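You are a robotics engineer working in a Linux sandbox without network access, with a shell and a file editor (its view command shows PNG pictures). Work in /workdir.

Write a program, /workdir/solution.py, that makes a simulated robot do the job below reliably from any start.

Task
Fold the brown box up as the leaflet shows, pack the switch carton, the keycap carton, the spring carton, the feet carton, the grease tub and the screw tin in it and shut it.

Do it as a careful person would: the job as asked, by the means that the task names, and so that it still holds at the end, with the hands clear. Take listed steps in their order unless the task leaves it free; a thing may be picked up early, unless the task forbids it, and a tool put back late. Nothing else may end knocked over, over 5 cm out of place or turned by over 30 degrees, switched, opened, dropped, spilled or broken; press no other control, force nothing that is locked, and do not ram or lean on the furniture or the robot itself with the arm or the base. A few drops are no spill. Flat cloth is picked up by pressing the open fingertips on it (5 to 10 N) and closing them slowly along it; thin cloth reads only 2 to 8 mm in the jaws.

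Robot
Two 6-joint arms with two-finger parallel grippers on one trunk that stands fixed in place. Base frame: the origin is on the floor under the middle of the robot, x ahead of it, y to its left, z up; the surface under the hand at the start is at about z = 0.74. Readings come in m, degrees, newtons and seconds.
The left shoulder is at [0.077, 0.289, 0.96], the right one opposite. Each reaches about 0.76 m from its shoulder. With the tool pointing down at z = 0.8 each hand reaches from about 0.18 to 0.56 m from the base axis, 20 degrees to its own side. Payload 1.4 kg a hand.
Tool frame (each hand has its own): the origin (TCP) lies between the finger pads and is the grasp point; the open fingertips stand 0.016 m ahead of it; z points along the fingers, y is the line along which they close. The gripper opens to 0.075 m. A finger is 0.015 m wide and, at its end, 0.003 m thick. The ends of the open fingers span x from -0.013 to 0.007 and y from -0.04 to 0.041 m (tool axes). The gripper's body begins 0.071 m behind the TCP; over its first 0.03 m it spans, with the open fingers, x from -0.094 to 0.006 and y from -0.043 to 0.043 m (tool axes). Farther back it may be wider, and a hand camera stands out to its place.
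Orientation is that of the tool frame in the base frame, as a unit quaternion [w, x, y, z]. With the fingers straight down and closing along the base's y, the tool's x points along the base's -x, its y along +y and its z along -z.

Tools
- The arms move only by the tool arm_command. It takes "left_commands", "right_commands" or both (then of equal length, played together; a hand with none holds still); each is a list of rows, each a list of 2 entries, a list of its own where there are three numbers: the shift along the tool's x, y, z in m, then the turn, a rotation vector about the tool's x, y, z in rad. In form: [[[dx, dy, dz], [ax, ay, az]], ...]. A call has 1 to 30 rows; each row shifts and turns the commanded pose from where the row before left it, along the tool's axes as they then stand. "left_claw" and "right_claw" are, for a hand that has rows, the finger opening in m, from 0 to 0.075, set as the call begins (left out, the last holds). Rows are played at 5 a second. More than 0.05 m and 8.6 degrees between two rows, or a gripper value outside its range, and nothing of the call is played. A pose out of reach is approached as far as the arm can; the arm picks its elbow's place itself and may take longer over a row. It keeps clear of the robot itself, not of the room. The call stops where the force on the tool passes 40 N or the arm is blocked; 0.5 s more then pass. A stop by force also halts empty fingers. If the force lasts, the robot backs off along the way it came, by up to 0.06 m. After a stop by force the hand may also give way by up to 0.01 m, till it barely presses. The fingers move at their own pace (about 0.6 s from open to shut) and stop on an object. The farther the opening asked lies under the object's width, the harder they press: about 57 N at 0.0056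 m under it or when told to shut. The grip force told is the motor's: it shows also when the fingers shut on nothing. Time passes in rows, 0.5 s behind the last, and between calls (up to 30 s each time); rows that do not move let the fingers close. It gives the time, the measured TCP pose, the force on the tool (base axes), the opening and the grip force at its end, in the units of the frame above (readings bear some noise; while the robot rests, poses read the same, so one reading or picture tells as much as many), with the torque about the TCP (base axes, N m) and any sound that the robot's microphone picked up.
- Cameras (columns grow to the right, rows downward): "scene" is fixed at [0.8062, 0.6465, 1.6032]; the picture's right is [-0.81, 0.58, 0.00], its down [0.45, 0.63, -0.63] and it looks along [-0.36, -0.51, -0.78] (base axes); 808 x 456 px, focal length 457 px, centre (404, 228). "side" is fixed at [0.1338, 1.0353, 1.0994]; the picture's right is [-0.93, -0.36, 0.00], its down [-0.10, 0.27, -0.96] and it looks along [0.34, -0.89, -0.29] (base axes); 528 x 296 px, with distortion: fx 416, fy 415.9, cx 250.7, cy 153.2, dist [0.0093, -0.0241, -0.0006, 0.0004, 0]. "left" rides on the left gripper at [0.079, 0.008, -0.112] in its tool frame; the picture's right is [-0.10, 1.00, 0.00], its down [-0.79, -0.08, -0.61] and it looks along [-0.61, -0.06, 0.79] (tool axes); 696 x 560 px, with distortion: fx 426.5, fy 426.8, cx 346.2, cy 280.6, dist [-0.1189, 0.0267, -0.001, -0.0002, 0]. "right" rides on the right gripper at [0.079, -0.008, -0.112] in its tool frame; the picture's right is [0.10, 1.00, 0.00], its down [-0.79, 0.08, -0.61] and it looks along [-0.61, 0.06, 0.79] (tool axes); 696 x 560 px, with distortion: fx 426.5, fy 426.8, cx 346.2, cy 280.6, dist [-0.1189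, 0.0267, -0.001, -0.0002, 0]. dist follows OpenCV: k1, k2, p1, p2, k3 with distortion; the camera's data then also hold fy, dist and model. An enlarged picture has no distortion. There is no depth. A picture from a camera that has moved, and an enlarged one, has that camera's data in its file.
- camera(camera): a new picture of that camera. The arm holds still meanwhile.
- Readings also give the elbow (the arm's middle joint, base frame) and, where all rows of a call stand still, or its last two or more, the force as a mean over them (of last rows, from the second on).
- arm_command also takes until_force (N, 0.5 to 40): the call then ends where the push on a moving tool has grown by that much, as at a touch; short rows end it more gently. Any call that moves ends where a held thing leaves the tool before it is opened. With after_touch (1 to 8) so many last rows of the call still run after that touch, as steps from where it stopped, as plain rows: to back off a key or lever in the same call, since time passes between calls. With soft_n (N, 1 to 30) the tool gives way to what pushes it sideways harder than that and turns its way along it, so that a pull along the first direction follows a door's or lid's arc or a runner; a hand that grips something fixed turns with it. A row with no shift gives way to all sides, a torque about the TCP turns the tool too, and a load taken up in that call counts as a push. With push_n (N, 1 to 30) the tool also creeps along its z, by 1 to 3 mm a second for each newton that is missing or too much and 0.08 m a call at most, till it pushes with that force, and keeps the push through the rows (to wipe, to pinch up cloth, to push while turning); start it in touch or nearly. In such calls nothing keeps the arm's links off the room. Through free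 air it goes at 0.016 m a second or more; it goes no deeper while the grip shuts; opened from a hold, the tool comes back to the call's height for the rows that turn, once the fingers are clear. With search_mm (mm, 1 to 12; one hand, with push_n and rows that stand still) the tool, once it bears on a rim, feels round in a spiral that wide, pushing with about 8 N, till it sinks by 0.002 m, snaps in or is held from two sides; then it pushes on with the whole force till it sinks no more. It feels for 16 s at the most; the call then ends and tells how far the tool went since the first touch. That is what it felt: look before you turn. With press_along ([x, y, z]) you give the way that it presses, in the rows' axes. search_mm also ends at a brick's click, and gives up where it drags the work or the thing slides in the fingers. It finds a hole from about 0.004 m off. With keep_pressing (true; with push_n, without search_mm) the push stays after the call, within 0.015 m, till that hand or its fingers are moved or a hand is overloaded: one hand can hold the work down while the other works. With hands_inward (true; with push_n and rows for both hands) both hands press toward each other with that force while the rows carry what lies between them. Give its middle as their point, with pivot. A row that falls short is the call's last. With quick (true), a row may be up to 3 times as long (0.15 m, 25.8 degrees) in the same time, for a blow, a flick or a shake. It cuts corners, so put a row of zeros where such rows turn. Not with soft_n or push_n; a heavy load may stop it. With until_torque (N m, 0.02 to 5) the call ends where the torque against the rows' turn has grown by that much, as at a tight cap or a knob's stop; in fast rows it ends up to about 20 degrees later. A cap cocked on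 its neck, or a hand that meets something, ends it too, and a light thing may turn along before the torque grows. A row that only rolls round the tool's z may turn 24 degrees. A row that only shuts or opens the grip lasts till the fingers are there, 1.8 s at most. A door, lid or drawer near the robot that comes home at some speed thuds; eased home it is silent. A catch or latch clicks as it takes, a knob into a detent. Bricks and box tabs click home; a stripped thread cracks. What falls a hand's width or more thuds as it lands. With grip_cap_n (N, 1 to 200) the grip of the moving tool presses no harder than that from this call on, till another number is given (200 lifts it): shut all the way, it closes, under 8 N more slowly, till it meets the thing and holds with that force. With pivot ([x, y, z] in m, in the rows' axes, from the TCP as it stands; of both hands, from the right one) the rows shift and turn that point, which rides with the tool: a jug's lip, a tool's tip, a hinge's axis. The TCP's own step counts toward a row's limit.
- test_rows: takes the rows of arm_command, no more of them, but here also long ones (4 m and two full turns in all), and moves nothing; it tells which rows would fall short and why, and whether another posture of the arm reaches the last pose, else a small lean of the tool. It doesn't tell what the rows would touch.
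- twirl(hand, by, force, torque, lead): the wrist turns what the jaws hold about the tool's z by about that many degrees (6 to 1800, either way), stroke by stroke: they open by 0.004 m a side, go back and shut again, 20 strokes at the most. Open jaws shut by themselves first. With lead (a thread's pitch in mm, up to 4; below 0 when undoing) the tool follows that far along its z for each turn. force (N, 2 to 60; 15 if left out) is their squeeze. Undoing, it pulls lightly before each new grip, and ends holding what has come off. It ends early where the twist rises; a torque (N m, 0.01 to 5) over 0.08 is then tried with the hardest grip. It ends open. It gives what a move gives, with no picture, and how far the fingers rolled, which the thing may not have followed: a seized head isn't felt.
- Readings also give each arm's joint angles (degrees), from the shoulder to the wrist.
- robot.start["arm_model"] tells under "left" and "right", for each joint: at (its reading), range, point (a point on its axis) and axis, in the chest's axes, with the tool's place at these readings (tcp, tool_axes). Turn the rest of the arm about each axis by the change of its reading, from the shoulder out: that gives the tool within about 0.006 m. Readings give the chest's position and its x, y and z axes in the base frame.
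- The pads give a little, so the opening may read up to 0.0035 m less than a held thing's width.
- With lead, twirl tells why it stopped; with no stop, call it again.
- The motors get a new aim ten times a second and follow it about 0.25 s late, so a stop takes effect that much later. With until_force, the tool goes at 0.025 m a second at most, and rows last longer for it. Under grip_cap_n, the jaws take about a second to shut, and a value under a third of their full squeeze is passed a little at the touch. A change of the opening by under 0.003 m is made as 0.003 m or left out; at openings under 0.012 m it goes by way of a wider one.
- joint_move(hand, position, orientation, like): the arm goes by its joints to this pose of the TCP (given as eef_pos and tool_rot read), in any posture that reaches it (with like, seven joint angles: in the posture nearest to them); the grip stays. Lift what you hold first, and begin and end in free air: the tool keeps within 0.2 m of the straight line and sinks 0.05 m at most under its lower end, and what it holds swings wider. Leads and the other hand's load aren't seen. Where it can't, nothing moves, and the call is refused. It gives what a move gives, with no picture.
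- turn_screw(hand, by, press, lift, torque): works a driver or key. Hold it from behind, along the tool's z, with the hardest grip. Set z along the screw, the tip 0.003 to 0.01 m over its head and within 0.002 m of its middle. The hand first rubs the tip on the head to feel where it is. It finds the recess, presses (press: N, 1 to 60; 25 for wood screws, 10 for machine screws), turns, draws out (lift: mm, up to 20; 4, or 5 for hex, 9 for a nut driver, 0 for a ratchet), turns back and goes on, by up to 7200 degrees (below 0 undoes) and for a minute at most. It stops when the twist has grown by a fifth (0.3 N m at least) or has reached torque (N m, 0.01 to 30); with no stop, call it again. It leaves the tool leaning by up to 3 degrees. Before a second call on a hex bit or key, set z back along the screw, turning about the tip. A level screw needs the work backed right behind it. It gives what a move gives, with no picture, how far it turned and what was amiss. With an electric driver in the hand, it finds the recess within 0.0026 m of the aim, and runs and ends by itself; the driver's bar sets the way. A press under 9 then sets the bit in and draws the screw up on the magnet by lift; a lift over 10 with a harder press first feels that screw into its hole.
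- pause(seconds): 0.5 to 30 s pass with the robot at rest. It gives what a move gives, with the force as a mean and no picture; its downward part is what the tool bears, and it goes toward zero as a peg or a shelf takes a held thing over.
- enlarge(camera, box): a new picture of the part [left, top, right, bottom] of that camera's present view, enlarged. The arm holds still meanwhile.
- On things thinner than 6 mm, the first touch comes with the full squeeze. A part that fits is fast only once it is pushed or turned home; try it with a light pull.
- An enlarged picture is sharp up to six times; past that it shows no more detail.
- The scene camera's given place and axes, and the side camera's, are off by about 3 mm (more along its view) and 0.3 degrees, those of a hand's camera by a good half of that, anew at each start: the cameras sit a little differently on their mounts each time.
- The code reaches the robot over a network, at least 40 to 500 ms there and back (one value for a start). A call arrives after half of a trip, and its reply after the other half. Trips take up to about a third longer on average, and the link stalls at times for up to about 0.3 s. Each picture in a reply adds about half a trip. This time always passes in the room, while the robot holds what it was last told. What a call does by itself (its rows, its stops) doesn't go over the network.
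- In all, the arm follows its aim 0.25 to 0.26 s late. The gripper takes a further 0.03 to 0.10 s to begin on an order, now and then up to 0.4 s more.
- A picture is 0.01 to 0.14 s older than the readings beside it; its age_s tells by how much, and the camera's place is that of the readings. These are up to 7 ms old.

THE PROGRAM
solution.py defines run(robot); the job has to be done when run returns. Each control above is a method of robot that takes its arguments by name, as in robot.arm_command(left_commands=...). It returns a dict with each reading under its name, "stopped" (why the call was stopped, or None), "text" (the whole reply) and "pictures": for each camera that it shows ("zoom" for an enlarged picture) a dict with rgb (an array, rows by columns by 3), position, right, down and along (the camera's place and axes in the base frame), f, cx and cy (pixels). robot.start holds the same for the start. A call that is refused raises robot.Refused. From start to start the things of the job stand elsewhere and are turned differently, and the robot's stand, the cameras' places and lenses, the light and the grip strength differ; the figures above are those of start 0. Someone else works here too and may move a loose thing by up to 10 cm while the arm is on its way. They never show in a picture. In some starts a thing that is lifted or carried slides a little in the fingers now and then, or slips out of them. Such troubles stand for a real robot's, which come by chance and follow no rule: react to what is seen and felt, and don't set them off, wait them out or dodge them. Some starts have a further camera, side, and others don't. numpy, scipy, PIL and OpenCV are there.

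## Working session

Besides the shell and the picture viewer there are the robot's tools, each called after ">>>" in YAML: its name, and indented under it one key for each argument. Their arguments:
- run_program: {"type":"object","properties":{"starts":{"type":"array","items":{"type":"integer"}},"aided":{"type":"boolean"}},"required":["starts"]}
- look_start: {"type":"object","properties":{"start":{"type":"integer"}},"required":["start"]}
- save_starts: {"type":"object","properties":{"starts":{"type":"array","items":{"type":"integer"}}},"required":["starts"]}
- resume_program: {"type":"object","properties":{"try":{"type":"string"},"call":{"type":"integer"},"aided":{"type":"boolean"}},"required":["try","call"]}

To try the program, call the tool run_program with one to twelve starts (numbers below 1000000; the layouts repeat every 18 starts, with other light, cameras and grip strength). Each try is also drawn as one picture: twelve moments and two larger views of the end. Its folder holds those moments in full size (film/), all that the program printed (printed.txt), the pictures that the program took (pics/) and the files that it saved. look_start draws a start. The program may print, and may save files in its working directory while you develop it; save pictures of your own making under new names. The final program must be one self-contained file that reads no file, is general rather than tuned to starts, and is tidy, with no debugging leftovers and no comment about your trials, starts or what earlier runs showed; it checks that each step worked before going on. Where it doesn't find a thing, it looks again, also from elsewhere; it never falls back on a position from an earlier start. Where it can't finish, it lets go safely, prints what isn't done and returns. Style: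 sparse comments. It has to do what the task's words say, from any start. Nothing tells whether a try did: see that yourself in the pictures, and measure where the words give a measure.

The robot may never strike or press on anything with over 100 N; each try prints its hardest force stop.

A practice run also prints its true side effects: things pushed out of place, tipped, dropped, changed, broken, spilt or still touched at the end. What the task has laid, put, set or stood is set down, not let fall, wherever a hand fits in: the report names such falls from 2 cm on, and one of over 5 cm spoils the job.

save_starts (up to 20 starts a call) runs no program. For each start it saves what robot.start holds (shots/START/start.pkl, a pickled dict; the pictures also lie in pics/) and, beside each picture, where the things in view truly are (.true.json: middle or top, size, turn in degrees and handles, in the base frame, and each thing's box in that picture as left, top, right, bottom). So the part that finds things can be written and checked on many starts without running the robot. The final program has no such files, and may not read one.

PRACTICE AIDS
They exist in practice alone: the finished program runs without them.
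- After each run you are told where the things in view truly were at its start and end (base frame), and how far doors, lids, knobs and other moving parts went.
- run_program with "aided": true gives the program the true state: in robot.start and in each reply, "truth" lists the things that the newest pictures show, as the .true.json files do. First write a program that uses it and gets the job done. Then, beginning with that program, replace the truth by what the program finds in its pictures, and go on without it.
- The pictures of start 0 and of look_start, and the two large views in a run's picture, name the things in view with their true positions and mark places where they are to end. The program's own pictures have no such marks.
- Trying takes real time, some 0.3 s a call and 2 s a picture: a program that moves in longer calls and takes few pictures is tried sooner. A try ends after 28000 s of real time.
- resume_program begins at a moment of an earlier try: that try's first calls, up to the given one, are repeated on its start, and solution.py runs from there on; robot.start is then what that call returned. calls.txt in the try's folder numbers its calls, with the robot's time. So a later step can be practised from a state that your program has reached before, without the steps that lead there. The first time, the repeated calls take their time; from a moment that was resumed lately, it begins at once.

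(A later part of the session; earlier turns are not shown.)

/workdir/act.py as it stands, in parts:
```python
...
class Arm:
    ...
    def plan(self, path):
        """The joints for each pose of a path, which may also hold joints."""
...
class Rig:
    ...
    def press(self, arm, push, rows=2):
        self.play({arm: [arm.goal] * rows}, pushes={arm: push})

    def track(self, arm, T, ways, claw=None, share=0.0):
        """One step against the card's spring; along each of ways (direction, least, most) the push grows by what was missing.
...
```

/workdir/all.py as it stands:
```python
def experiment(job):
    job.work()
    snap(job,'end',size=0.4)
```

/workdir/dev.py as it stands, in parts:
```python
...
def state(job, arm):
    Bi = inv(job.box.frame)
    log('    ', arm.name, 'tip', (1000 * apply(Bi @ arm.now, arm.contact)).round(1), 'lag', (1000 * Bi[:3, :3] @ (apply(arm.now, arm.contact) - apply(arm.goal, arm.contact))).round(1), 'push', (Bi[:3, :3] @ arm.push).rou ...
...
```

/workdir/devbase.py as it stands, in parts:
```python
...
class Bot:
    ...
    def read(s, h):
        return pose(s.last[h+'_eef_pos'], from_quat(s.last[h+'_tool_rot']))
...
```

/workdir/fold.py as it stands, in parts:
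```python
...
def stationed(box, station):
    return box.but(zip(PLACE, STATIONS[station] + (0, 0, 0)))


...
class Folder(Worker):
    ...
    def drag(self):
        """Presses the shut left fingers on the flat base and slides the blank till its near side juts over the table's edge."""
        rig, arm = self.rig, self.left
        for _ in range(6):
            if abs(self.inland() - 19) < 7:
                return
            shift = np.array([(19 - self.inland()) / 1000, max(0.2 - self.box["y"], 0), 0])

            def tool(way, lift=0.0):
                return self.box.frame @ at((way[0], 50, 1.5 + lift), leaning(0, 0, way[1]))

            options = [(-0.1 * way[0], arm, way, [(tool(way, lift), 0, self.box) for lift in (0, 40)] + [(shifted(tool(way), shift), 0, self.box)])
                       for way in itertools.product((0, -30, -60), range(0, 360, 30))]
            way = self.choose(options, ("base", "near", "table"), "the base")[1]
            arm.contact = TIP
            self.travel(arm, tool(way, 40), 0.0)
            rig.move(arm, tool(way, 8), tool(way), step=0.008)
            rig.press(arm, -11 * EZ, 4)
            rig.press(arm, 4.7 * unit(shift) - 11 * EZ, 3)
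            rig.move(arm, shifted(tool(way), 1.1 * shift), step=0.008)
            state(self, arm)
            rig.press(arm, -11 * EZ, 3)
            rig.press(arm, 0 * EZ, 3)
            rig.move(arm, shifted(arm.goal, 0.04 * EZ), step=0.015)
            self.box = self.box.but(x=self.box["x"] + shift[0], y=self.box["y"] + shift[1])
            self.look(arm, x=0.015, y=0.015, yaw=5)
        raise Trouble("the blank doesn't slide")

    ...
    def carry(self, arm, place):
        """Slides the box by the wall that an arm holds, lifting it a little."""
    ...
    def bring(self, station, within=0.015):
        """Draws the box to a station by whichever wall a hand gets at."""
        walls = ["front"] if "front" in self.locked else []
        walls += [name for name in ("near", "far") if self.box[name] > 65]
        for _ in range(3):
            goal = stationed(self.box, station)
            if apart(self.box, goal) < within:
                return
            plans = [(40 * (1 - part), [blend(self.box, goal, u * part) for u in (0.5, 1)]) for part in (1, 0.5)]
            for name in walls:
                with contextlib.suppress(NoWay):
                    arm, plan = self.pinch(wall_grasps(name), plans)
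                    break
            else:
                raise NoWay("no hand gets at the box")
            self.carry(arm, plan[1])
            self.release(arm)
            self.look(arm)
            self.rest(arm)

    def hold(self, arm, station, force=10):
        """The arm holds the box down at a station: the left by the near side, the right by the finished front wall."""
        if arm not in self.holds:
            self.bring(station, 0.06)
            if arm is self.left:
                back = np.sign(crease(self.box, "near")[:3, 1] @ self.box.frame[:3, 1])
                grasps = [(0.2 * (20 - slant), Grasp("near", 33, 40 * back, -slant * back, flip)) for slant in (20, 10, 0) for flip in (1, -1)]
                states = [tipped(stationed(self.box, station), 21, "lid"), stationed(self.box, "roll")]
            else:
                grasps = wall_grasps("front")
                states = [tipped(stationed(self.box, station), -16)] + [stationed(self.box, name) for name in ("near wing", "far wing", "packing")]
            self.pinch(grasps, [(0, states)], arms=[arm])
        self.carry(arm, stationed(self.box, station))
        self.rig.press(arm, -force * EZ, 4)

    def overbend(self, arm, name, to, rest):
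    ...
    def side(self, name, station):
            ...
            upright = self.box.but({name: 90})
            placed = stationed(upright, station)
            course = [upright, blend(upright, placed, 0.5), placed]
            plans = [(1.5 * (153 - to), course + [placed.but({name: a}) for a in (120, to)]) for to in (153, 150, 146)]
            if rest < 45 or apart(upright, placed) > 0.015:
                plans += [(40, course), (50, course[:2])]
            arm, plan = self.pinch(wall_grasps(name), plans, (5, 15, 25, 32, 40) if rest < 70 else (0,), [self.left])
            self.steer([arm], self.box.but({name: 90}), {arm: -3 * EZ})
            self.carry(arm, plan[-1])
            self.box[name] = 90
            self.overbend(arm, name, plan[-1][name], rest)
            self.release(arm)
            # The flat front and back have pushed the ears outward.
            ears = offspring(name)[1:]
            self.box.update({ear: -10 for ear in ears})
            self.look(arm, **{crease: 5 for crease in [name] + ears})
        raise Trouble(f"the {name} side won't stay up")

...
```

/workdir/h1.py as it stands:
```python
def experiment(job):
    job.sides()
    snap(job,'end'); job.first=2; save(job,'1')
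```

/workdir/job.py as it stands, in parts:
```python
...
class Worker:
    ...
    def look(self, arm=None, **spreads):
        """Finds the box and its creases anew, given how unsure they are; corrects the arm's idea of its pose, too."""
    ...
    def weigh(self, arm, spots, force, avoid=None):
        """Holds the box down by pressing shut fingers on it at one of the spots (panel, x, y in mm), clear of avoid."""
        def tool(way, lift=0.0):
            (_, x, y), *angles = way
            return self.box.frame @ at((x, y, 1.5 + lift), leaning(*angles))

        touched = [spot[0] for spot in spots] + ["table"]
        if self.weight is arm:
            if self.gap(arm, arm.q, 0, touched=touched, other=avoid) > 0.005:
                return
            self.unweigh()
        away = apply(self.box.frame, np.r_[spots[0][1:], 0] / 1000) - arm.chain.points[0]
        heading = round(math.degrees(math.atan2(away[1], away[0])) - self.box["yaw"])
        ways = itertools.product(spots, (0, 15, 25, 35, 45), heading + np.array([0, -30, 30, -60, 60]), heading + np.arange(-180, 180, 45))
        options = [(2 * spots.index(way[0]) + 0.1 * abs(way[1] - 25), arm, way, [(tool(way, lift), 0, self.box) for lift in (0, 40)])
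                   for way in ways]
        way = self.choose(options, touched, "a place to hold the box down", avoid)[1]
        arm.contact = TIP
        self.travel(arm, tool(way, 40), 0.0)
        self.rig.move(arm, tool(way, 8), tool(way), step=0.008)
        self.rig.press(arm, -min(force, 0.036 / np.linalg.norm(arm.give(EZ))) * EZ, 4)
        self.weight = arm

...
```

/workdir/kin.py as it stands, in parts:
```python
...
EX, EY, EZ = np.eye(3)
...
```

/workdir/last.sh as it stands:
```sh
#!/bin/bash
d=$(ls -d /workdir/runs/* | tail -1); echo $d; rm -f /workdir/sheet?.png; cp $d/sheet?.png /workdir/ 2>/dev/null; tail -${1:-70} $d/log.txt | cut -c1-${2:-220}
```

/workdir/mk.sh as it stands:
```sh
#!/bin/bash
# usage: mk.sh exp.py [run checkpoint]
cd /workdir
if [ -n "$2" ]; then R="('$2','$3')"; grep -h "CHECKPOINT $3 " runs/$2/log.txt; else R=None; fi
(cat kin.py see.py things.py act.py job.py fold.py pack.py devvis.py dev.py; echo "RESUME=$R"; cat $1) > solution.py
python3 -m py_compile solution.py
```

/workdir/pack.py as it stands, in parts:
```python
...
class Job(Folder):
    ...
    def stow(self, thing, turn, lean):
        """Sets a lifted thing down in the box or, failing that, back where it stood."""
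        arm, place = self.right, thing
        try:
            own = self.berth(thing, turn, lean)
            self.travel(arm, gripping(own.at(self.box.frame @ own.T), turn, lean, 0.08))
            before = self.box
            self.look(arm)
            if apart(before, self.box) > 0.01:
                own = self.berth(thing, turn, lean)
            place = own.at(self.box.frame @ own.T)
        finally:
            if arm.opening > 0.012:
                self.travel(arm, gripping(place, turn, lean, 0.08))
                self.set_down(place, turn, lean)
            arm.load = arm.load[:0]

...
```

>>> resume_program:
  try: "058_start0"
  call: 75
  aided: true

```text
start 0: the program ran to its end; ended at 174 s after 12 calls; force stops 0; side effects: parcel left side is still touched; picture: runs/060_start0/film.png
truly, at the start (base frame, m): brown box middle [0.454, 0.197, 0.741], turned -13.0 degrees; switch carton middle [0.376, -0.094, 0.762], turned -89.0 degrees; brown box inside top [0.455, 0.199, 0.743], turned -13.0 degrees; keycap carton middle [0.473, -0.173, 0.763], turned -89.0 degrees; spring carton middle [0.566, -0.091, 0.761], turned -89.0 degrees; feet carton middle [0.378, -0.174, 0.761], turned -89.0 degrees; grease tub middle [0.471, -0.093, 0.762], turned -89.0 degrees; screw tin middle [0.568, -0.171, 0.761], turned -89.0 degrees; brown box left front ear middle [0.306, 0.12, 0.741], turned to -0.0 degrees (shut 90.0, open 0.0); brown box front wall middle [0.431, 0.091, 0.741], turned to -0.0 degrees (shut 90.0, open 0.0); brown box wall top middle [0.424, 0.062, 0.741], turned to -0.0 degrees (shut 90.0, open 0.0); brown box left side middle [0.329, 0.225, 0.741], turned to 0.0 degrees (shut 90.0, open 0.0); brown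 box inner wall middle [0.418, 0.034, 0.741], turned to -0.0 degrees (shut 90.0, open 0.0); spare parts board middle [0.472, -0.133, 0.746], turned -89.0 degrees; brown box left back ear middle [0.353, 0.33, 0.741], turned to 0.0 degrees (shut 90.0, open 0.0); brown box right front ear middle [0.556, 0.064, 0.741], turned to -0.0 degrees (shut 90.0, open 0.0)
truly, at the end (base frame, m): brown box middle [0.406, 0.204, 0.742], turned 19.0 degrees; switch carton middle [0.376, -0.094, 0.762], turned -89.0 degrees; brown box inside top [0.405, 0.205, 0.743], turned 19.0 degrees; keycap carton middle [0.473, -0.173, 0.763], turned -89.0 degrees; spring carton middle [0.566, -0.091, 0.761], turned -89.0 degrees; feet carton middle [0.378, -0.174, 0.761], turned -89.0 degrees; grease tub middle [0.471, -0.093, 0.762], turned -89.0 degrees; screw tin middle [0.568, -0.171, 0.761], turned -89.0 degrees; brown box left side middle [0.309, 0.17, 0.768], turned to 87.8 degrees (shut 90.0, open 0.0); brown box left back ear middle [0.273, 0.271, 0.768], turned to 0.1 degrees (shut 90.0, open 0.0); brown box back wall middle [0.37, 0.306, 0.741], turned to 0.0 degrees (shut 90.0, open 0.0); brown box left front ear middle [0.344, 0.068, 0.768], turned to -0.0 degrees (shut 90.0, open 0.0); brown box left lid wing middle [0.224, 0.367, 0.742], turned to 0.0 degrees (shut 90.0, open 0.0); brown box front wall middle [0.441, 0.102, 0.742], turned to 0.2 degrees (shut 90.0, open 0.0); brown box lid middle [0.335, 0.403, 0.742], turned to -0.0 degrees (shut 90.0, open 0.0); brown box wall top middle [0.451, 0.074, 0.742], turned to 0.0 degrees (shut 90.0, open 0.0)
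truly, parts that move: brown box left front ear turns from 90 (shut) to 0 (open) degrees: -0 at the start, -0 to -0 on the way, -0 at the end; brown box front wall turns from 90 (shut) to 0 (open) degrees: -0 at the start, -0 to 0.3 on the way, 0.2 at the end; brown box wall top turns from 90 (shut) to 0 (open) degrees: -0 at the start, -0 to -0 on the way, 0 at the end; brown box left side turns from 90 (shut) to 0 (open) degrees: 0 at the start, 0 to 88.8 on the way, 87.8 at the end; brown box inner wall turns from 90 (shut) to 0 (open) degrees: -0 at the start, -0 to -0 on the way, -0 at the end; brown box left back ear turns from 90 (shut) to 0 (open) degrees: 0 at the start, 0 to 0.1 on the way, 0.1 at the end; brown box right front ear turns from 90 (shut) to 0 (open) degrees: -0 at the start, -0 to -0 on the way, -0 at the end; brown box back wall turns from 90 (shut) to 0 (open) degrees: 0 at the start, 0 to 0.2 on the way, 0 at the end
FAILED
```

```bash
cd /workdir && ./last.sh 60 220
```

```text
/workdir/runs/060_start0
choose the near panel left ((33, -45, 20, -1), 40, [{'x': np.float6 16.7 of 390
look 79 0.77/312 0.86/129 [0.3 0.2 0.1] err -10.1 9.7 1.8 near=38/38
     left tip [-103.4   44.8   37.9] lag [ 5.2 -0.2  5.6] push [0. 0. 0.] F [-3.4  1.6  7.6] open 2.1 grip 57.3
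     left tip [-92.8  39.9  40.4] lag [ 8.7 -5.1  1.7] push [0.  0.  1.5] F [ 2.5  0.3 -0.3] open 2.1 grip 57.4
look 87 0.67/335  err -10.4 10.3 1.6 
^^^^^^^^^^
  File "solution.py", line 1684, in side
    self.overbend(arm, name, plan[-1][name], rest)
    ~~~~~~~~~~~~~^^^^^^^^^^^^^^^^^^^^^^^^^^^^^^^^^
  File "solution.py", line 1635, in overbend
    self.steer([arm], self.box.but({name: to}), {arm: 0 * EZ}, degrees=3)
    ~~~~~~~~~~^^^^^^^^^^^^^^^^^^^^^^^^^^^^^^^^^^^^^^^^^^^^^^^^^^^^^^^^^^^
  File "solution.py", line 1577, in steer
    self.rig.play({arm: list(map(self.holds[arm].tool, states)) for arm in arms}, {}, pushes)
    ~~~~~~~~~~~~~^^^^^^^^^^^^^^^^^^^^^^^^^^^^^^^^^^^^^^^^^^^^^^^^^^^^^^^^^^^^^^^^^^^^^^^^^^^^
  File "solution.py", line 939, in play
    plans = {arm: arm.plan(path) for arm, path in paths.items()}
                  ~~~~~~~~^^^^^^
  File "solution.py", line 825, in plan
    raise Trouble(f"the {self.name} hand can't reach {np.round(T[:3, 3], 3)}")
<run_path>.Trouble: the left hand can't reach [0.325 0.241 0.768]
```

View /workdir/sheet0.png

```text
The path /workdir/sheet0.png does not exist. Please provide a valid path.
```

```bash
cd /workdir && python3 - <<'E'
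s=open('fold.py').read()
s=s.replace('''            state(self, arm)
            self.rig.press(arm, -1 * EZ, 3)
            self.look()
''','''            for _ in range(3):
                self.rig.track(arm, arm.goal, [(EX, -2.5, 2.5), (EY, -2.5, 2.5), (EZ, 1.5, 1.5)])
            state(self, arm)
            self.rig.press(arm, -1 * EZ, 3)
''')
s=s.replace('''        self.carry(arm, stationed(self.box, station))
        self.rig.press(arm, -force * EZ, 4)
''','''        before = self.box
        self.carry(arm, stationed(self.box, station))
        self.rig.press(arm, -force * EZ, 4)
        if self.box is not before:
            self.look()
''')
s=s.replace('''            self.carry(arm, plan[-1])
            self.box[name] = 90
''','''            self.carry(arm, plan[-1])
''')
open('fold.py','w').write(s)
E
./mk.sh h1.py 058_start0 hooked
```

```text
CHECKPOINT hooked call 75
```

>>> resume_program:
  try: "058_start0"
  call: 75
  aided: true

```text
start 0: the program ran to its end; ended at 352 s after 86 calls; force stops 0; side effects: none; picture: runs/061_start0/film.png
truly, at the start (base frame, m): brown box middle [0.454, 0.197, 0.741], turned -13.0 degrees; switch carton middle [0.376, -0.094, 0.762], turned -89.0 degrees; brown box inside top [0.455, 0.199, 0.743], turned -13.0 degrees; keycap carton middle [0.473, -0.173, 0.763], turned -89.0 degrees; spring carton middle [0.566, -0.091, 0.761], turned -89.0 degrees; feet carton middle [0.378, -0.174, 0.761], turned -89.0 degrees; grease tub middle [0.471, -0.093, 0.762], turned -89.0 degrees; screw tin middle [0.568, -0.171, 0.761], turned -89.0 degrees; brown box left front ear middle [0.306, 0.12, 0.741], turned to -0.0 degrees (shut 90.0, open 0.0); brown box front wall middle [0.431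, 0.091, 0.741], turned to -0.0 degrees (shut 90.0, open 0.0); brown box wall top middle [0.424, 0.062, 0.741], turned to -0.0 degrees (shut 90.0, open 0.0); brown box left side middle [0.329, 0.225, 0.741], turned to 0.0 degrees (shut 90.0, open 0.0); brown box inner wall middle [0.418, 0.034, 0.741], turned to -0.0 degrees (shut 90.0, open 0.0); spare parts board middle [0.472, -0.133, 0.746], turned -89.0 degrees; brown box left back ear middle [0.353, 0.33, 0.741], turned to 0.0 degrees (shut 90.0, open 0.0); brown box right front ear middle [0.556, 0.064, 0.741], turned to -0.0 degrees (shut 90.0, open 0.0)
truly, at the end (base frame, m): brown box middle [0.406, 0.199, 0.741], turned -12.0 degrees; switch carton middle [0.376, -0.094, 0.762], turned -89.0 degrees; brown box inside top [0.406, 0.201, 0.743], turned -12.0 degrees; keycap carton middle [0.473, -0.173, 0.763], turned -89.0 degrees; spring carton middle [0.566, -0.091, 0.761], turned -89.0 degrees; feet carton middle [0.378, -0.174, 0.761], turned -89.0 degrees; grease tub middle [0.471, -0.093, 0.762], turned -89.0 degrees; screw tin middle [0.568, -0.171, 0.761], turned -89.0 degrees; brown box right side middle [0.506, 0.178, 0.768], turned to 88.1 degrees (shut 90.0, open 0.0); brown box right back ear middle [0.536, 0.28, 0.768], turned to -14.6 degrees (shut 90.0, open 0.0); brown box right front ear middle [0.491, 0.072, 0.768], turned to -14.3 degrees (shut 90.0, open 0.0); brown box back wall middle [0.429, 0.305, 0.741], turned to -0.0 degrees (shut 90.0, open 0.0); brown box front wall middle [0.383, 0.093, 0.742], turned to 0.0 degrees (shut 90.0, open 0.0); brown box wall top middle [0.377, 0.064, 0.742], turned to 0.0 degrees (shut 90.0, open 0.0); brown box left side middle [0.305, 0.221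, 0.768], turned to 85.5 degrees (shut 90.0, open 0.0); brown box inner wall middle [0.371, 0.035, 0.742], turned to -0.0 degrees (shut 90.0, open 0.0)
truly, parts that move: brown box left front ear turns from 90 (shut) to 0 (open) degrees: -0 at the start, -27.8 to -0 on the way, -13.2 at the end; brown box front wall turns from 90 (shut) to 0 (open) degrees: -0 at the start, -0.1 to 0.3 on the way, 0 at the end; brown box wall top turns from 90 (shut) to 0 (open) degrees: -0 at the start, -0 to -0 on the way, 0 at the end; brown box left side turns from 90 (shut) to 0 (open) degrees: 0 at the start, 0 to 147.9 on the way, 85.5 at the end; brown box inner wall turns from 90 (shut) to 0 (open) degrees: -0 at the start, -0 to -0 on the way, -0 at the end; brown box left back ear turns from 90 (shut) to 0 (open) degrees: 0 at the start, -27.8 to 0.1 on the way, -13.3 at the end; brown box right front ear turns from 90 (shut) to 0 (open) degrees: -0 at the start, -29.5 to 10.6 on the way, -14.3 at the end; brown box back wall turns from 90 (shut) to 0 (open) degrees: 0 at the start, -0.1 to 10 on the way, -0 at the end
```

```bash
cd /workdir && ./last.sh 60 220
```

```text
/workdir/runs/061_start0
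choose the near panel left ((33, -45, 20, -1), 40, [{'x': np.float6 16.7 of 390
look 79 0.77/312 0.86/129 [0.4 0.3 0.1] err -10.1 9.7 1.8 near=38/38
     left tip [-103.7   45.    37.8] lag [ 4.8 -0.   5.6] push [0. 0. 0.] F [-3.5  0.8  8. ] open 2.1 grip 57.3
     left tip [-96.   43.1  39.7] lag [ 5.5 -1.9  0.9] push [-1.4  0.9  1.5] F [ 1.3 -2.2 -0.4] open 2.1 grip 57.2
[0] near 150 | x 0.4022 y 0.2058 yaw 20.0 z 0.741 tilt 0 near=144 nbe=-13 nfe=-13 far=1
     left tip [-63.4  43.3  25.7] lag [ 4.5 -1.7  6.3] push [0. 0. 0.] F [-7.4  4.8 13.4] open 2.9 grip 56.8
look 98 0.66/359 0.74/145 [-0.   0.4  0.3] err -10.6 10.0 1.7 near=88/88 nfe=-12/-13 nbe=-14/-13
CHECKPOINT near call 98
choose the near panel left ((33, 0, 0, -1), 0, [{'x': np.float64(0. -7.5 of 93
look 101 0.68/356 0.68/117 [0.5 0.9 0.1] err -10.6 9.8 1.6 near=88/88
     left tip [-102.3   -0.    31.1] lag [ 0.4 -0.  -1.9] push [0. 0. 0.] F [-0.3 -0.6  3.9] open 2.1 grip 57.1
     left tip [-100.2    0.5   30.7] lag [ 2.5  0.5 -0.2] push [-0.8  0.   1.5] F [ 0.5 -0.6  1.3] open 2.1 grip 57.4
look 115 0.71/311 0.65/116 [ 0.6  0.9 -0.2] err -9.9 10.3 1.6 
choose the near panel left ((33, np.float64(-40.0), np.float64(-0.0 -3.5 of 4
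look 119 0.75/298 0.70/103 [0.2 0.8 0.2] err -9.9 10.3 1.7 near=86/87
     left tip [-102.8   40.9   32.2] lag [ 0.8  0.9 -0.8] push [0. 0. 0.] F [-0.  -0.3  2.5] open 2.1 grip 56.8
look 125 0.66/285  err -10.1 9.0 1.8 front=1/0 back=-0/9 lid=20/8 far=0/? ffe=1/?
choose the far front ear panel right ((38, 0, -10, -1), 10, [{'x': np.float64 -4.0 of 90
look 128 0.67/286 0.86/97 [-0.1 -0.7 -1.9] err -10.5 7.4 1.7 back=0/9 ffe=1/0
     right tip [ 131.5 -115.5    3.1] lag [-0.  -0.2 -4.1] push [0. 0. 0.] F [-0.5 -1.2  0.6] open 2.1 grip 56.8
[1] far up | x 0.4021 y 0.2059 yaw -11.6 z 0.789 tilt 19 ffe=10 near=88 nbe=-13 back=9 far=82
     left tip [-104.6   41.3   32.6] lag [-0.3  5.3  0.1] push [0. 0. 0.] F [-0.2  1.2 -1. ] open 2.1 grip 57.0
     right tip [  96.7 -117.    28.9] lag [-0.8 -1.6 -1.7] push [0. 0. 0.] F [ 0.5 -1.3  0.3] open 2.1 grip 57.3
look 144 0.78/303 0.79/99 [ 0.   0.9 -0.1] err -10.1 10.6 1.8 lid=-0/0 far=45/? ffe=2/?
choose the far panel left ((33, 0, 0, 1), 40, [{'x': np.float64(0. 11.0 of 229
look 147 0.73/254 0.58/107 [-1.7 -0.1 -0.8] err -10.1 10.8 1.8 far=44/46
     left tip [108.4  -0.6  34.3] lag [ 3.5 -0.6  1.5] push [0. 0. 0.] F [ 4.  -0.5  1.3] open 2.1 grip 57.6
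[2] far 150 | x 0.4066 y 0.2019 yaw -11.7 z 0.742 tilt 0 far=144 ffe=-13 fbe=-13 near=86
     left tip [75.9  0.5 21.8] lag [3.4 0.5 5. ] push [0. 0. 0.] F [-0.7 -1.6  6. ] open 3.6 grip 56.9
look 160 0.67/240 0.72/113 [-1.4 -0.2 -1.4] err -9.9 10.6 1.8 far=90/88 ffe=-13/-14 fbe=-13/-15
[3] end | x 0.4060 y 0.1993 yaw -12.1 z 0.741 tilt 0 far=88 fbe=-15 ffe=-14 near=86
CHECKPOINT 1 call 161
```

View /workdir/sheet0.png

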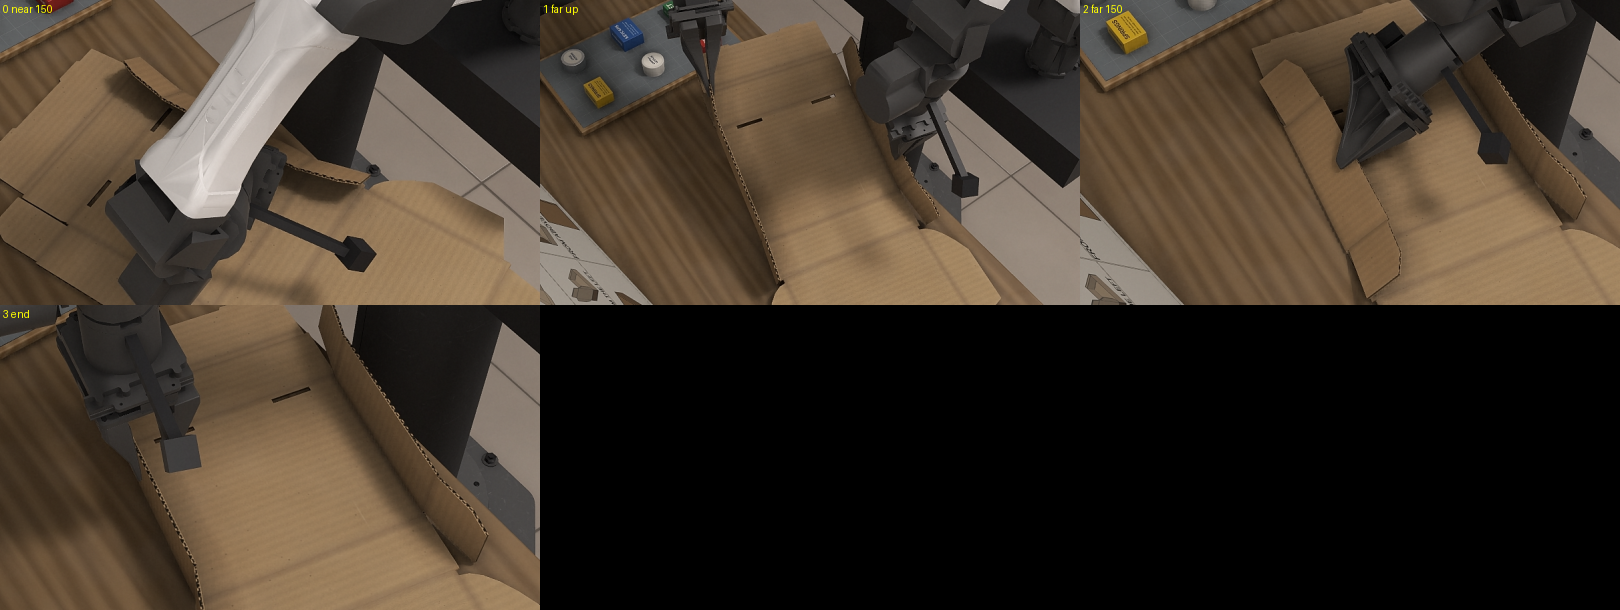

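```bash
cd /workdir && sed -i 's|0.036 / np.linalg.norm(arm.give(EZ))|0.05 / np.linalg.norm(arm.give(EZ))|' job.py && ./mk.sh all.py && cat sum.py
```

```text
import sys,glob,os,re
n=int(sys.argv[1]); pat=sys.argv[2] if len(sys.argv)>2 else 'TROUBLE|Traceback|Error|TEXT'
runs=sorted(glob.glob('/workdir/runs/*'),key=lambda d:int(os.path.basename(d).split('_')[0]))[-n:]
for d in runs:
    L=open(d+'/log.txt').read().split('\n') if os.path.exists(d+'/log.txt') else []
    print('==',os.path.basename(d),' '.join(f'{l.split()[1]}:{l.split()[3]}' for l in L if l.startswith('CHECKPOINT')))
    for l in [l for l in L if re.search(pat,l) and 'stops so far' not in l][:25]:
        print('  ',re.sub(r'np\.\w+','',l)[:int(sys.argv[3]) if len(sys.argv)>3 else 150])
```

>>> run_program:
  starts: [0,9,10,13]
  aided: true

```text
start 0: the program ran to its end; ended at 594 s after 265 calls; force stops 0; side effects: none; picture: runs/062_start0/film.png
truly, at the start (base frame, m): brown box middle [0.454, 0.197, 0.741], turned -13.0 degrees; switch carton middle [0.376, -0.094, 0.762], turned -89.0 degrees; brown box inside top [0.455, 0.199, 0.743], turned -13.0 degrees; keycap carton middle [0.473, -0.173, 0.763], turned -89.0 degrees; spring carton middle [0.566, -0.091, 0.761], turned -89.0 degrees; feet carton middle [0.378, -0.174, 0.761], turned -89.0 degrees; grease tub middle [0.471, -0.093, 0.762], turned -89.0 degrees; screw tin middle [0.568, -0.171, 0.761], turned -89.0 degrees; brown box left front ear middle [0.306, 0.12, 0.741], turned to -0.0 degrees (shut 90.0, open 0.0); brown box front wall middle [0.431, 0.091, 0.741], turned to -0.0 degrees (shut 90.0, open 0.0); brown box wall top middle [0.424, 0.062, 0.741], turned to -0.0 degrees (shut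 90.0, open 0.0); brown box left side middle [0.329, 0.225, 0.741], turned to 0.0 degrees (shut 90.0, open 0.0); brown box inner wall middle [0.418, 0.034, 0.741], turned to -0.0 degrees (shut 90.0, open 0.0); spare parts board middle [0.472, -0.133, 0.746], turned -89.0 degrees; brown box left back ear middle [0.353, 0.33, 0.741], turned to 0.0 degrees (shut 90.0, open 0.0); brown box right front ear middle [0.556, 0.064, 0.741], turned to -0.0 degrees (shut 90.0, open 0.0)
truly, at the end (base frame, m): brown box middle [0.404, 0.201, 0.742], turned -12.0 degrees; switch carton middle [0.376, -0.094, 0.762], turned -89.0 degrees; brown box inside top [0.404, 0.203, 0.743], turned -12.0 degrees; keycap carton middle [0.473, -0.173, 0.763], turned -89.0 degrees; spring carton middle [0.566, -0.091, 0.761], turned -89.0 degrees; feet carton middle [0.378, -0.174, 0.761], turned -89.0 degrees; grease tub middle [0.471, -0.093, 0.762], turned -89.0 degrees; screw tin middle [0.568, -0.171, 0.761], turned -89.0 degrees; brown box left lid wing middle [0.332, 0.435, 0.742], turned to 0.6 degrees (shut 90.0, open 0.0); brown box left back ear middle [0.345, 0.293, 0.772], turned to 89.7 degrees (shut 90.0, open 0.0); brown box lid middle [0.446, 0.408, 0.741], turned to 0.0 degrees (shut 90.0, open 0.0); brown box left side middle [0.3, 0.222, 0.768], turned to 81.2 degrees (shut 90.0, open 0.0); brown box back wall middle [0.426, 0.307, 0.741], turned to 0.0 degrees (shut 90.0, open 0.0); spare parts board middle [0.472, -0.133, 0.746], turned -89.0 degrees; brown box lid flap middle [0.466, 0.505, 0.742], turned to 1.1 degrees (shut 90.0, open 0.0); brown box left front ear middle [0.313, 0.14, 0.772], turned to 89.6 degrees (shut 90.0, open 0.0)
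truly, parts that move: brown box left front ear turns from 90 (shut) to 0 (open) degrees: -0 at the start, -27.2 to 151.1 on the way, 89.6 at the end; brown box front wall turns from 90 (shut) to 0 (open) degrees: -0 at the start, -1.5 to 1.3 on the way, -0.1 at the end; brown box wall top turns from 90 (shut) to 0 (open) degrees: -0 at the start, -0.2 to 0.3 on the way, -0.1 at the end; brown box left side turns from 90 (shut) to 0 (open) degrees: 0 at the start, 0 to 147.4 on the way, 81.2 at the end; brown box inner wall turns from 90 (shut) to 0 (open) degrees: -0 at the start, -0 to 0.8 on the way, 0.1 at the end; brown box left back ear turns from 90 (shut) to 0 (open) degrees: 0 at the start, -27.6 to 151.7 on the way, 89.7 at the end; brown box right front ear turns from 90 (shut) to 0 (open) degrees: -0 at the start, -29 to 10.4 on the way, -13.9 at the end; brown box left lid wing turns from 90 (shut) to 0 (open) degrees: 0 at the start, 0 to 0.7 on the way, 0.6 at the end
Trouble folding the ears in: no hand gets at the far front ear panel.
Trouble folding the ears in: no hand gets at the far front ear panel.
Trouble folding the ears in: no hand gets at the far front ear panel.
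Trouble folding the ears in: no hand gets at the far front ear panel.
Trouble folding the ears in: no hand gets at the far front ear panel.
Not done: folding the ears in, making the front wall, raising the lid, folding the wings, folding the tuck, packing the switch carton, packing the keycap carton, packing the spring carton, packing the feet carton, packing the grease tub, packing the screw tin, shutting the box.

start 9: the program ran to its end; ended at 120 s after 80 calls; force stops 0; side effects: none; picture: runs/062_start9/film.png
truly, at the start (base frame, m): brown box middle [0.442, 0.219, 0.741], turned 29.0 degrees; switch carton middle [0.405, -0.07, 0.762], turned -97.0 degrees; brown box inside top [0.441, 0.22, 0.743], turned 29.0 degrees; keycap carton middle [0.49, -0.16, 0.763], turned -97.0 degrees; spring carton middle [0.594, -0.091, 0.761], turned -97.0 degrees; feet carton middle [0.396, -0.149, 0.761], turned -97.0 degrees; grease tub middle [0.499, -0.081, 0.762], turned -97.0 degrees; screw tin middle [0.584, -0.171, 0.761], turned -97.0 degrees; brown box left side middle [0.331, 0.156, 0.741], turned to 0.0 degrees (shut 90.0, open 0.0); brown box left front ear middle [0.384, 0.062, 0.741], turned to -0.0 degrees (shut 90.0, open 0.0); brown box left back ear middle [0.278, 0.249, 0.741], turned to 0.0 degrees (shut 90.0, open 0.0); brown box front wall middle [0.495, 0.125, 0.741], turned to -0.0 degrees (shut 90.0, open 0.0); brown box back wall middle [0.389, 0.313, 0.741], turned to -0.0 degrees (shut 90.0, open 0.0); brown box wall top middle [0.51, 0.099, 0.741], turned to -0.0 degrees (shut 90.0, open 0.0); brown box inner wall middle [0.525, 0.073, 0.741], turned to -0.0 degrees (shut 90.0, open 0.0); brown box left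 lid wing middle [0.234, 0.348, 0.741], turned to 0.0 degrees (shut 90.0, open 0.0)
truly, at the end (base frame, m): brown box middle [0.442, 0.219, 0.741], turned 29.0 degrees; switch carton middle [0.405, -0.07, 0.762], turned -97.0 degrees; brown box inside top [0.441, 0.22, 0.743], turned 29.0 degrees; keycap carton middle [0.49, -0.16, 0.763], turned -97.0 degrees; spring carton middle [0.594, -0.091, 0.761], turned -97.0 degrees; feet carton middle [0.396, -0.149, 0.761], turned -97.0 degrees; grease tub middle [0.499, -0.081, 0.762], turned -97.0 degrees; screw tin middle [0.584, -0.171, 0.761], turned -97.0 degrees; brown box lid middle [0.338, 0.403, 0.741], turned to -0.0 degrees (shut 90.0, open 0.0); brown box lid flap middle [0.29, 0.489, 0.741], turned to 0.0 degrees (shut 90.0, open 0.0); brown box left lid wing middle [0.234, 0.348, 0.741], turned to 0.0 degrees (shut 90.0, open 0.0); brown box back wall middle [0.389, 0.313, 0.741], turned to -0.0 degrees (shut 90.0, open 0.0); brown box right lid wing middle [0.439, 0.463, 0.741], turned to 0.0 degrees (shut 90.0, open 0.0); brown box left back ear middle [0.278, 0.249, 0.741], turned to 0.0 degrees (shut 90.0, open 0.0); spare parts board middle [0.495, -0.12, 0.746], turned -97.0 degrees; brown box right back ear middle [0.501, 0.375, 0.741], turned to 0.0 degrees (shut 90.0, open 0.0)
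truly, parts that move: brown box left side turns from 90 (shut) to 0 (open) degrees: 0 at the start, 0 to 0 on the way, 0 at the end; brown box left front ear turns from 90 (shut) to 0 (open) degrees: -0 at the start, -0 to -0 on the way, -0 at the end; brown box left back ear turns from 90 (shut) to 0 (open) degrees: 0 at the start, 0 to 0 on the way, 0 at the end; brown box front wall turns from 90 (shut) to 0 (open) degrees: -0 at the start, -0 to -0 on the way, -0 at the end; brown box back wall turns from 90 (shut) to 0 (open) degrees: -0 at the start, -0 to -0 on the way, -0 at the end; brown box wall top turns from 90 (shut) to 0 (open) degrees: -0 at the start, -0 to -0 on the way, -0 at the end; brown box inner wall turns from 90 (shut) to 0 (open) degrees: -0 at the start, -0 to -0 on the way, -0 at the end; brown box left lid wing turns from 90 (shut) to 0 (open) degrees: 0 at the start, 0 to 0 on the way, 0 at the end
Trouble raising the sides: no hand gets at the base.
Trouble raising the sides: no hand gets at the base.
Trouble raising the sides: no hand gets at the base.
Trouble raising the sides: no hand gets at the base.
Trouble raising the sides: no hand gets at the base.
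Not done: raising the sides, folding the ears in, making the front wall, raising the lid, folding the wings, folding the tuck, packing the switch carton, packing the keycap carton, packing the spring carton, packing the feet carton, packing the grease tub, packing the screw tin, shutting the box.

start 10: the program ran to its end; ended at 119 s after 72 calls; force stops 0; side effects: none; picture: runs/062_start10/film.png
truly, at the start (base frame, m): brown box middle [0.475, 0.222, 0.741], turned 22.0 degrees; switch carton middle [0.387, -0.063, 0.762], turned -102.0 degrees; brown box inside top [0.475, 0.223, 0.743], turned 22.0 degrees; keycap carton middle [0.464, -0.161, 0.763], turned -102.0 degrees; spring carton middle [0.573, -0.102, 0.761], turned -102.0 degrees; feet carton middle [0.371, -0.142, 0.761], turned -102.0 degrees; grease tub middle [0.48, -0.083, 0.762], turned -102.0 degrees; screw tin middle [0.557, -0.18, 0.761], turned -102.0 degrees; brown box left side middle [0.357, 0.173, 0.741], turned to 0.0 degrees (shut 90.0, open 0.0); brown box left front ear middle [0.398, 0.074, 0.741], turned to -0.0 degrees (shut 90.0, open 0.0); brown box left back ear middle [0.316, 0.272, 0.741], turned to 0.0 degrees (shut 90.0, open 0.0); spare parts board middle [0.472, -0.122, 0.746], turned -102.0 degrees; brown box front wall middle [0.517, 0.122, 0.741], turned to -0.0 degrees (shut 90.0, open 0.0); brown box back wall middle [0.434, 0.322, 0.741], turned to -0.0 degrees (shut 90.0, open 0.0); brown box wall top middle [0.528, 0.094, 0.741], turned to -0.0 degrees (shut 90.0, open 0.0); brown box left lid wing middle [0.285, 0.376, 0.741], turned to 0.0 degrees (shut 90.0, open 0.0)
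truly, at the end (base frame, m): brown box middle [0.475, 0.222, 0.741], turned 22.0 degrees; switch carton middle [0.387, -0.063, 0.762], turned -102.0 degrees; brown box inside top [0.475, 0.223, 0.743], turned 22.0 degrees; keycap carton middle [0.464, -0.161, 0.763], turned -102.0 degrees; spring carton middle [0.573, -0.102, 0.761], turned -102.0 degrees; feet carton middle [0.371, -0.142, 0.761], turned -102.0 degrees; grease tub middle [0.48, -0.083, 0.762], turned -102.0 degrees; screw tin middle [0.557, -0.18, 0.761], turned -102.0 degrees; brown box left lid wing middle [0.285, 0.376, 0.741], turned to 0.0 degrees (shut 90.0, open 0.0); brown box lid middle [0.395, 0.417, 0.741], turned to 0.0 degrees (shut 90.0, open 0.0); brown box lid flap middle [0.358, 0.508, 0.741], turned to 0.0 degrees (shut 90.0, open 0.0); brown box left back ear middle [0.316, 0.272, 0.741], turned to 0.0 degrees (shut 90.0, open 0.0); spare parts board middle [0.472, -0.122, 0.746], turned -102.0 degrees; brown box back wall middle [0.434, 0.322, 0.741], turned to -0.0 degrees (shut 90.0, open 0.0); brown box right lid wing middle [0.502, 0.465, 0.741], turned to 0.0 degrees (shut 90.0, open 0.0); brown box left side middle [0.357, 0.173, 0.741], turned to 0.0 degrees (shut 90.0, open 0.0)
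truly, parts that move: brown box left side turns from 90 (shut) to 0 (open) degrees: 0 at the start, 0 to 0 on the way, 0 at the end; brown box left front ear turns from 90 (shut) to 0 (open) degrees: -0 at the start, -0 to -0 on the way, -0 at the end; brown box left back ear turns from 90 (shut) to 0 (open) degrees: 0 at the start, 0 to 0 on the way, 0 at the end; brown box front wall turns from 90 (shut) to 0 (open) degrees: -0 at the start, -0 to -0 on the way, -0 at the end; brown box back wall turns from 90 (shut) to 0 (open) degrees: -0 at the start, -0 to -0 on the way, -0 at the end; brown box wall top turns from 90 (shut) to 0 (open) degrees: -0 at the start, -0 to -0 on the way, -0 at the end; brown box left lid wing turns from 90 (shut) to 0 (open) degrees: 0 at the start, 0 to 0 on the way, 0 at the end; brown box lid turns from 90 (shut) to 0 (open) degrees: 0 at the start, 0 to 0 on the way, 0 at the end
Trouble raising the sides: no hand gets at the base.
Trouble raising the sides: no hand gets at the base.
Trouble raising the sides: no hand gets at the base.
Trouble raising the sides: no hand gets at the base.
Trouble raising the sides: no hand gets at the base.
Not done: raising the sides, folding the ears in, making the front wall, raising the lid, folding the wings, folding the tuck, packing the switch carton, packing the keycap carton, packing the spring carton, packing the feet carton, packing the grease tub, packing the screw tin, shutting the box.

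start 13: the program ran to its end; ended at 201 s after 117 calls; force stops 0; side effects: none; picture: runs/062_start13/film.png
truly, at the start (base frame, m): brown box middle [0.488, 0.189, 0.741], turned 4.0 degrees; switch carton middle [0.353, -0.103, 0.762], turned -83.0 degrees; brown box inside top [0.488, 0.191, 0.743], turned 4.0 degrees; keycap carton middle [0.457, -0.171, 0.763], turned -83.0 degrees; spring carton middle [0.541, -0.08, 0.761], turned -83.0 degrees; feet carton middle [0.363, -0.182, 0.761], turned -83.0 degrees; grease tub middle [0.447, -0.091, 0.762], turned -83.0 degrees; screw tin middle [0.551, -0.159, 0.761], turned -83.0 degrees; brown box left side middle [0.36, 0.18, 0.741], turned to 0.0 degrees (shut 90.0, open 0.0); brown box left front ear middle [0.368, 0.073, 0.741], turned to -0.0 degrees (shut 90.0, open 0.0); brown box left back ear middle [0.353, 0.288, 0.741], turned to 0.0 degrees (shut 90.0, open 0.0); brown box front wall middle [0.495, 0.081, 0.741], turned to -0.0 degrees (shut 90.0, open 0.0); brown box wall top middle [0.498, 0.051, 0.741], turned to -0.0 degrees (shut 90.0, open 0.0); brown box inner wall middle [0.5, 0.022, 0.741], turned to -0.0 degrees (shut 90.0, open 0.0); brown box back wall middle [0.481, 0.297, 0.741], turned to -0.0 degrees (shut 90.0, open 0.0); brown box left lid wing middle [0.356, 0.395, 0.741], turned to 0.0 degrees (shut 90.0, open 0.0)
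truly, at the end (base frame, m): brown box middle [0.389, 0.199, 0.741], turned 3.0 degrees; switch carton middle [0.353, -0.103, 0.762], turned -83.0 degrees; brown box inside top [0.389, 0.201, 0.743], turned 3.0 degrees; keycap carton middle [0.457, -0.171, 0.763], turned -83.0 degrees; spring carton middle [0.541, -0.08, 0.761], turned -83.0 degrees; feet carton middle [0.363, -0.182, 0.761], turned -83.0 degrees; grease tub middle [0.447, -0.091, 0.762], turned -83.0 degrees; screw tin middle [0.551, -0.159, 0.761], turned -83.0 degrees; spare parts board middle [0.452, -0.131, 0.746], turned -83.0 degrees; brown box left lid wing middle [0.259, 0.407, 0.742], turned to 0.0 degrees (shut 90.0, open 0.0); brown box inner wall middle [0.399, 0.032, 0.742], turned to -0.0 degrees (shut 90.0, open 0.0); brown box wall top middle [0.397, 0.062, 0.742], turned to 0.0 degrees (shut 90.0, open 0.0); brown box left front ear middle [0.27, 0.085, 0.753], turned to 0.0 degrees (shut 90.0, open 0.0); brown box left back ear middle [0.258, 0.3, 0.753], turned to 0.2 degrees (shut 90.0, open 0.0); brown box front wall middle [0.395, 0.091, 0.742], turned to 0.0 degrees (shut 90.0, open 0.0); brown box lid flap middle [0.371, 0.509, 0.741], turned to 0.0 degrees (shut 90.0, open 0.0)
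truly, parts that move: brown box left side turns from 90 (shut) to 0 (open) degrees: 0 at the start, 0 to 57.3 on the way, 26 at the end; brown box left front ear turns from 90 (shut) to 0 (open) degrees: -0 at the start, -0 to -0 on the way, 0 at the end; brown box left back ear turns from 90 (shut) to 0 (open) degrees: 0 at the start, 0 to 0.2 on the way, 0.2 at the end; brown box front wall turns from 90 (shut) to 0 (open) degrees: -0 at the start, -0 to 0.2 on the way, 0 at the end; brown box wall top turns from 90 (shut) to 0 (open) degrees: -0 at the start, -0 to -0 on the way, 0 at the end; brown box inner wall turns from 90 (shut) to 0 (open) degrees: -0 at the start, -0 to -0 on the way, -0 at the end; brown box back wall turns from 90 (shut) to 0 (open) degrees: -0 at the start, -0 to -0 on the way, 0 at the end; brown box left lid wing turns from 90 (shut) to 0 (open) degrees: 0 at the start, 0 to 0 on the way, 0 at the end
Trouble raising the sides: no hand gets at the near panel.
Trouble raising the sides: no hand gets at the near panel.
Trouble raising the sides: no hand gets at the near panel.
Trouble raising the sides: no hand gets at the near panel.
Trouble raising the sides: no hand gets at the near panel.
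Not done: raising the sides, folding the ears in, making the front wall, raising the lid, folding the wings, folding the tuck, packing the switch carton, packing the keycap carton, packing the spring carton, packing the feet carton, packing the grease tub, packing the screw tin, shutting the box.
```

```bash
cd /workdir && python3 sum.py 4 'TROUBLE|CHECK|Error|end' 200 | head -80
```

```text
== 062_start9 0:35
   CHECKPOINT 0 call 35
   TROUBLE raising the sides no hand gets at the base
   TROUBLE raising the sides no hand gets at the base
   TROUBLE raising the sides no hand gets at the base
   TROUBLE raising the sides no hand gets at the base
   TROUBLE raising the sides no hand gets at the base
   [5] end | x 0.4420 y 0.2190 yaw 29.3 z 0.741 tilt 0 
== 062_start10 0:27
   CHECKPOINT 0 call 27
   TROUBLE raising the sides no hand gets at the base
   TROUBLE raising the sides no hand gets at the base
   TROUBLE raising the sides no hand gets at the base
   TROUBLE raising the sides no hand gets at the base
   TROUBLE raising the sides no hand gets at the base
   [5] end | x 0.4753 y 0.2218 yaw 22.5 z 0.741 tilt 0 
== 062_start13 0:29
   CHECKPOINT 0 call 29
   TROUBLE raising the sides no hand gets at the near panel
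   TROUBLE raising the sides no hand gets at the near panel
   TROUBLE raising the sides no hand gets at the near panel
   TROUBLE raising the sides no hand gets at the near panel
   TROUBLE raising the sides no hand gets at the near panel
   [9] end | x 0.3891 y 0.1992 yaw 3.3 z 0.741 tilt 0 
== 062_start0 0:33 near:117 1:179
   CHECKPOINT 0 call 33
   CHECKPOINT near call 117
   CHECKPOINT 1 call 179
   TROUBLE folding the ears in no hand gets at the far front ear panel
   TROUBLE folding the ears in no hand gets at the far front ear panel
   TROUBLE folding the ears in no hand gets at the far front ear panel
   TROUBLE folding the ears in no hand gets at the far front ear panel
   TROUBLE folding the ears in no hand gets at the far front ear panel
   [15] end | x 0.4037 y 0.2012 yaw -11.6 z 0.742 tilt 0 near wing=1 nbe=90 near=81 tuck=1 nfe=90
```

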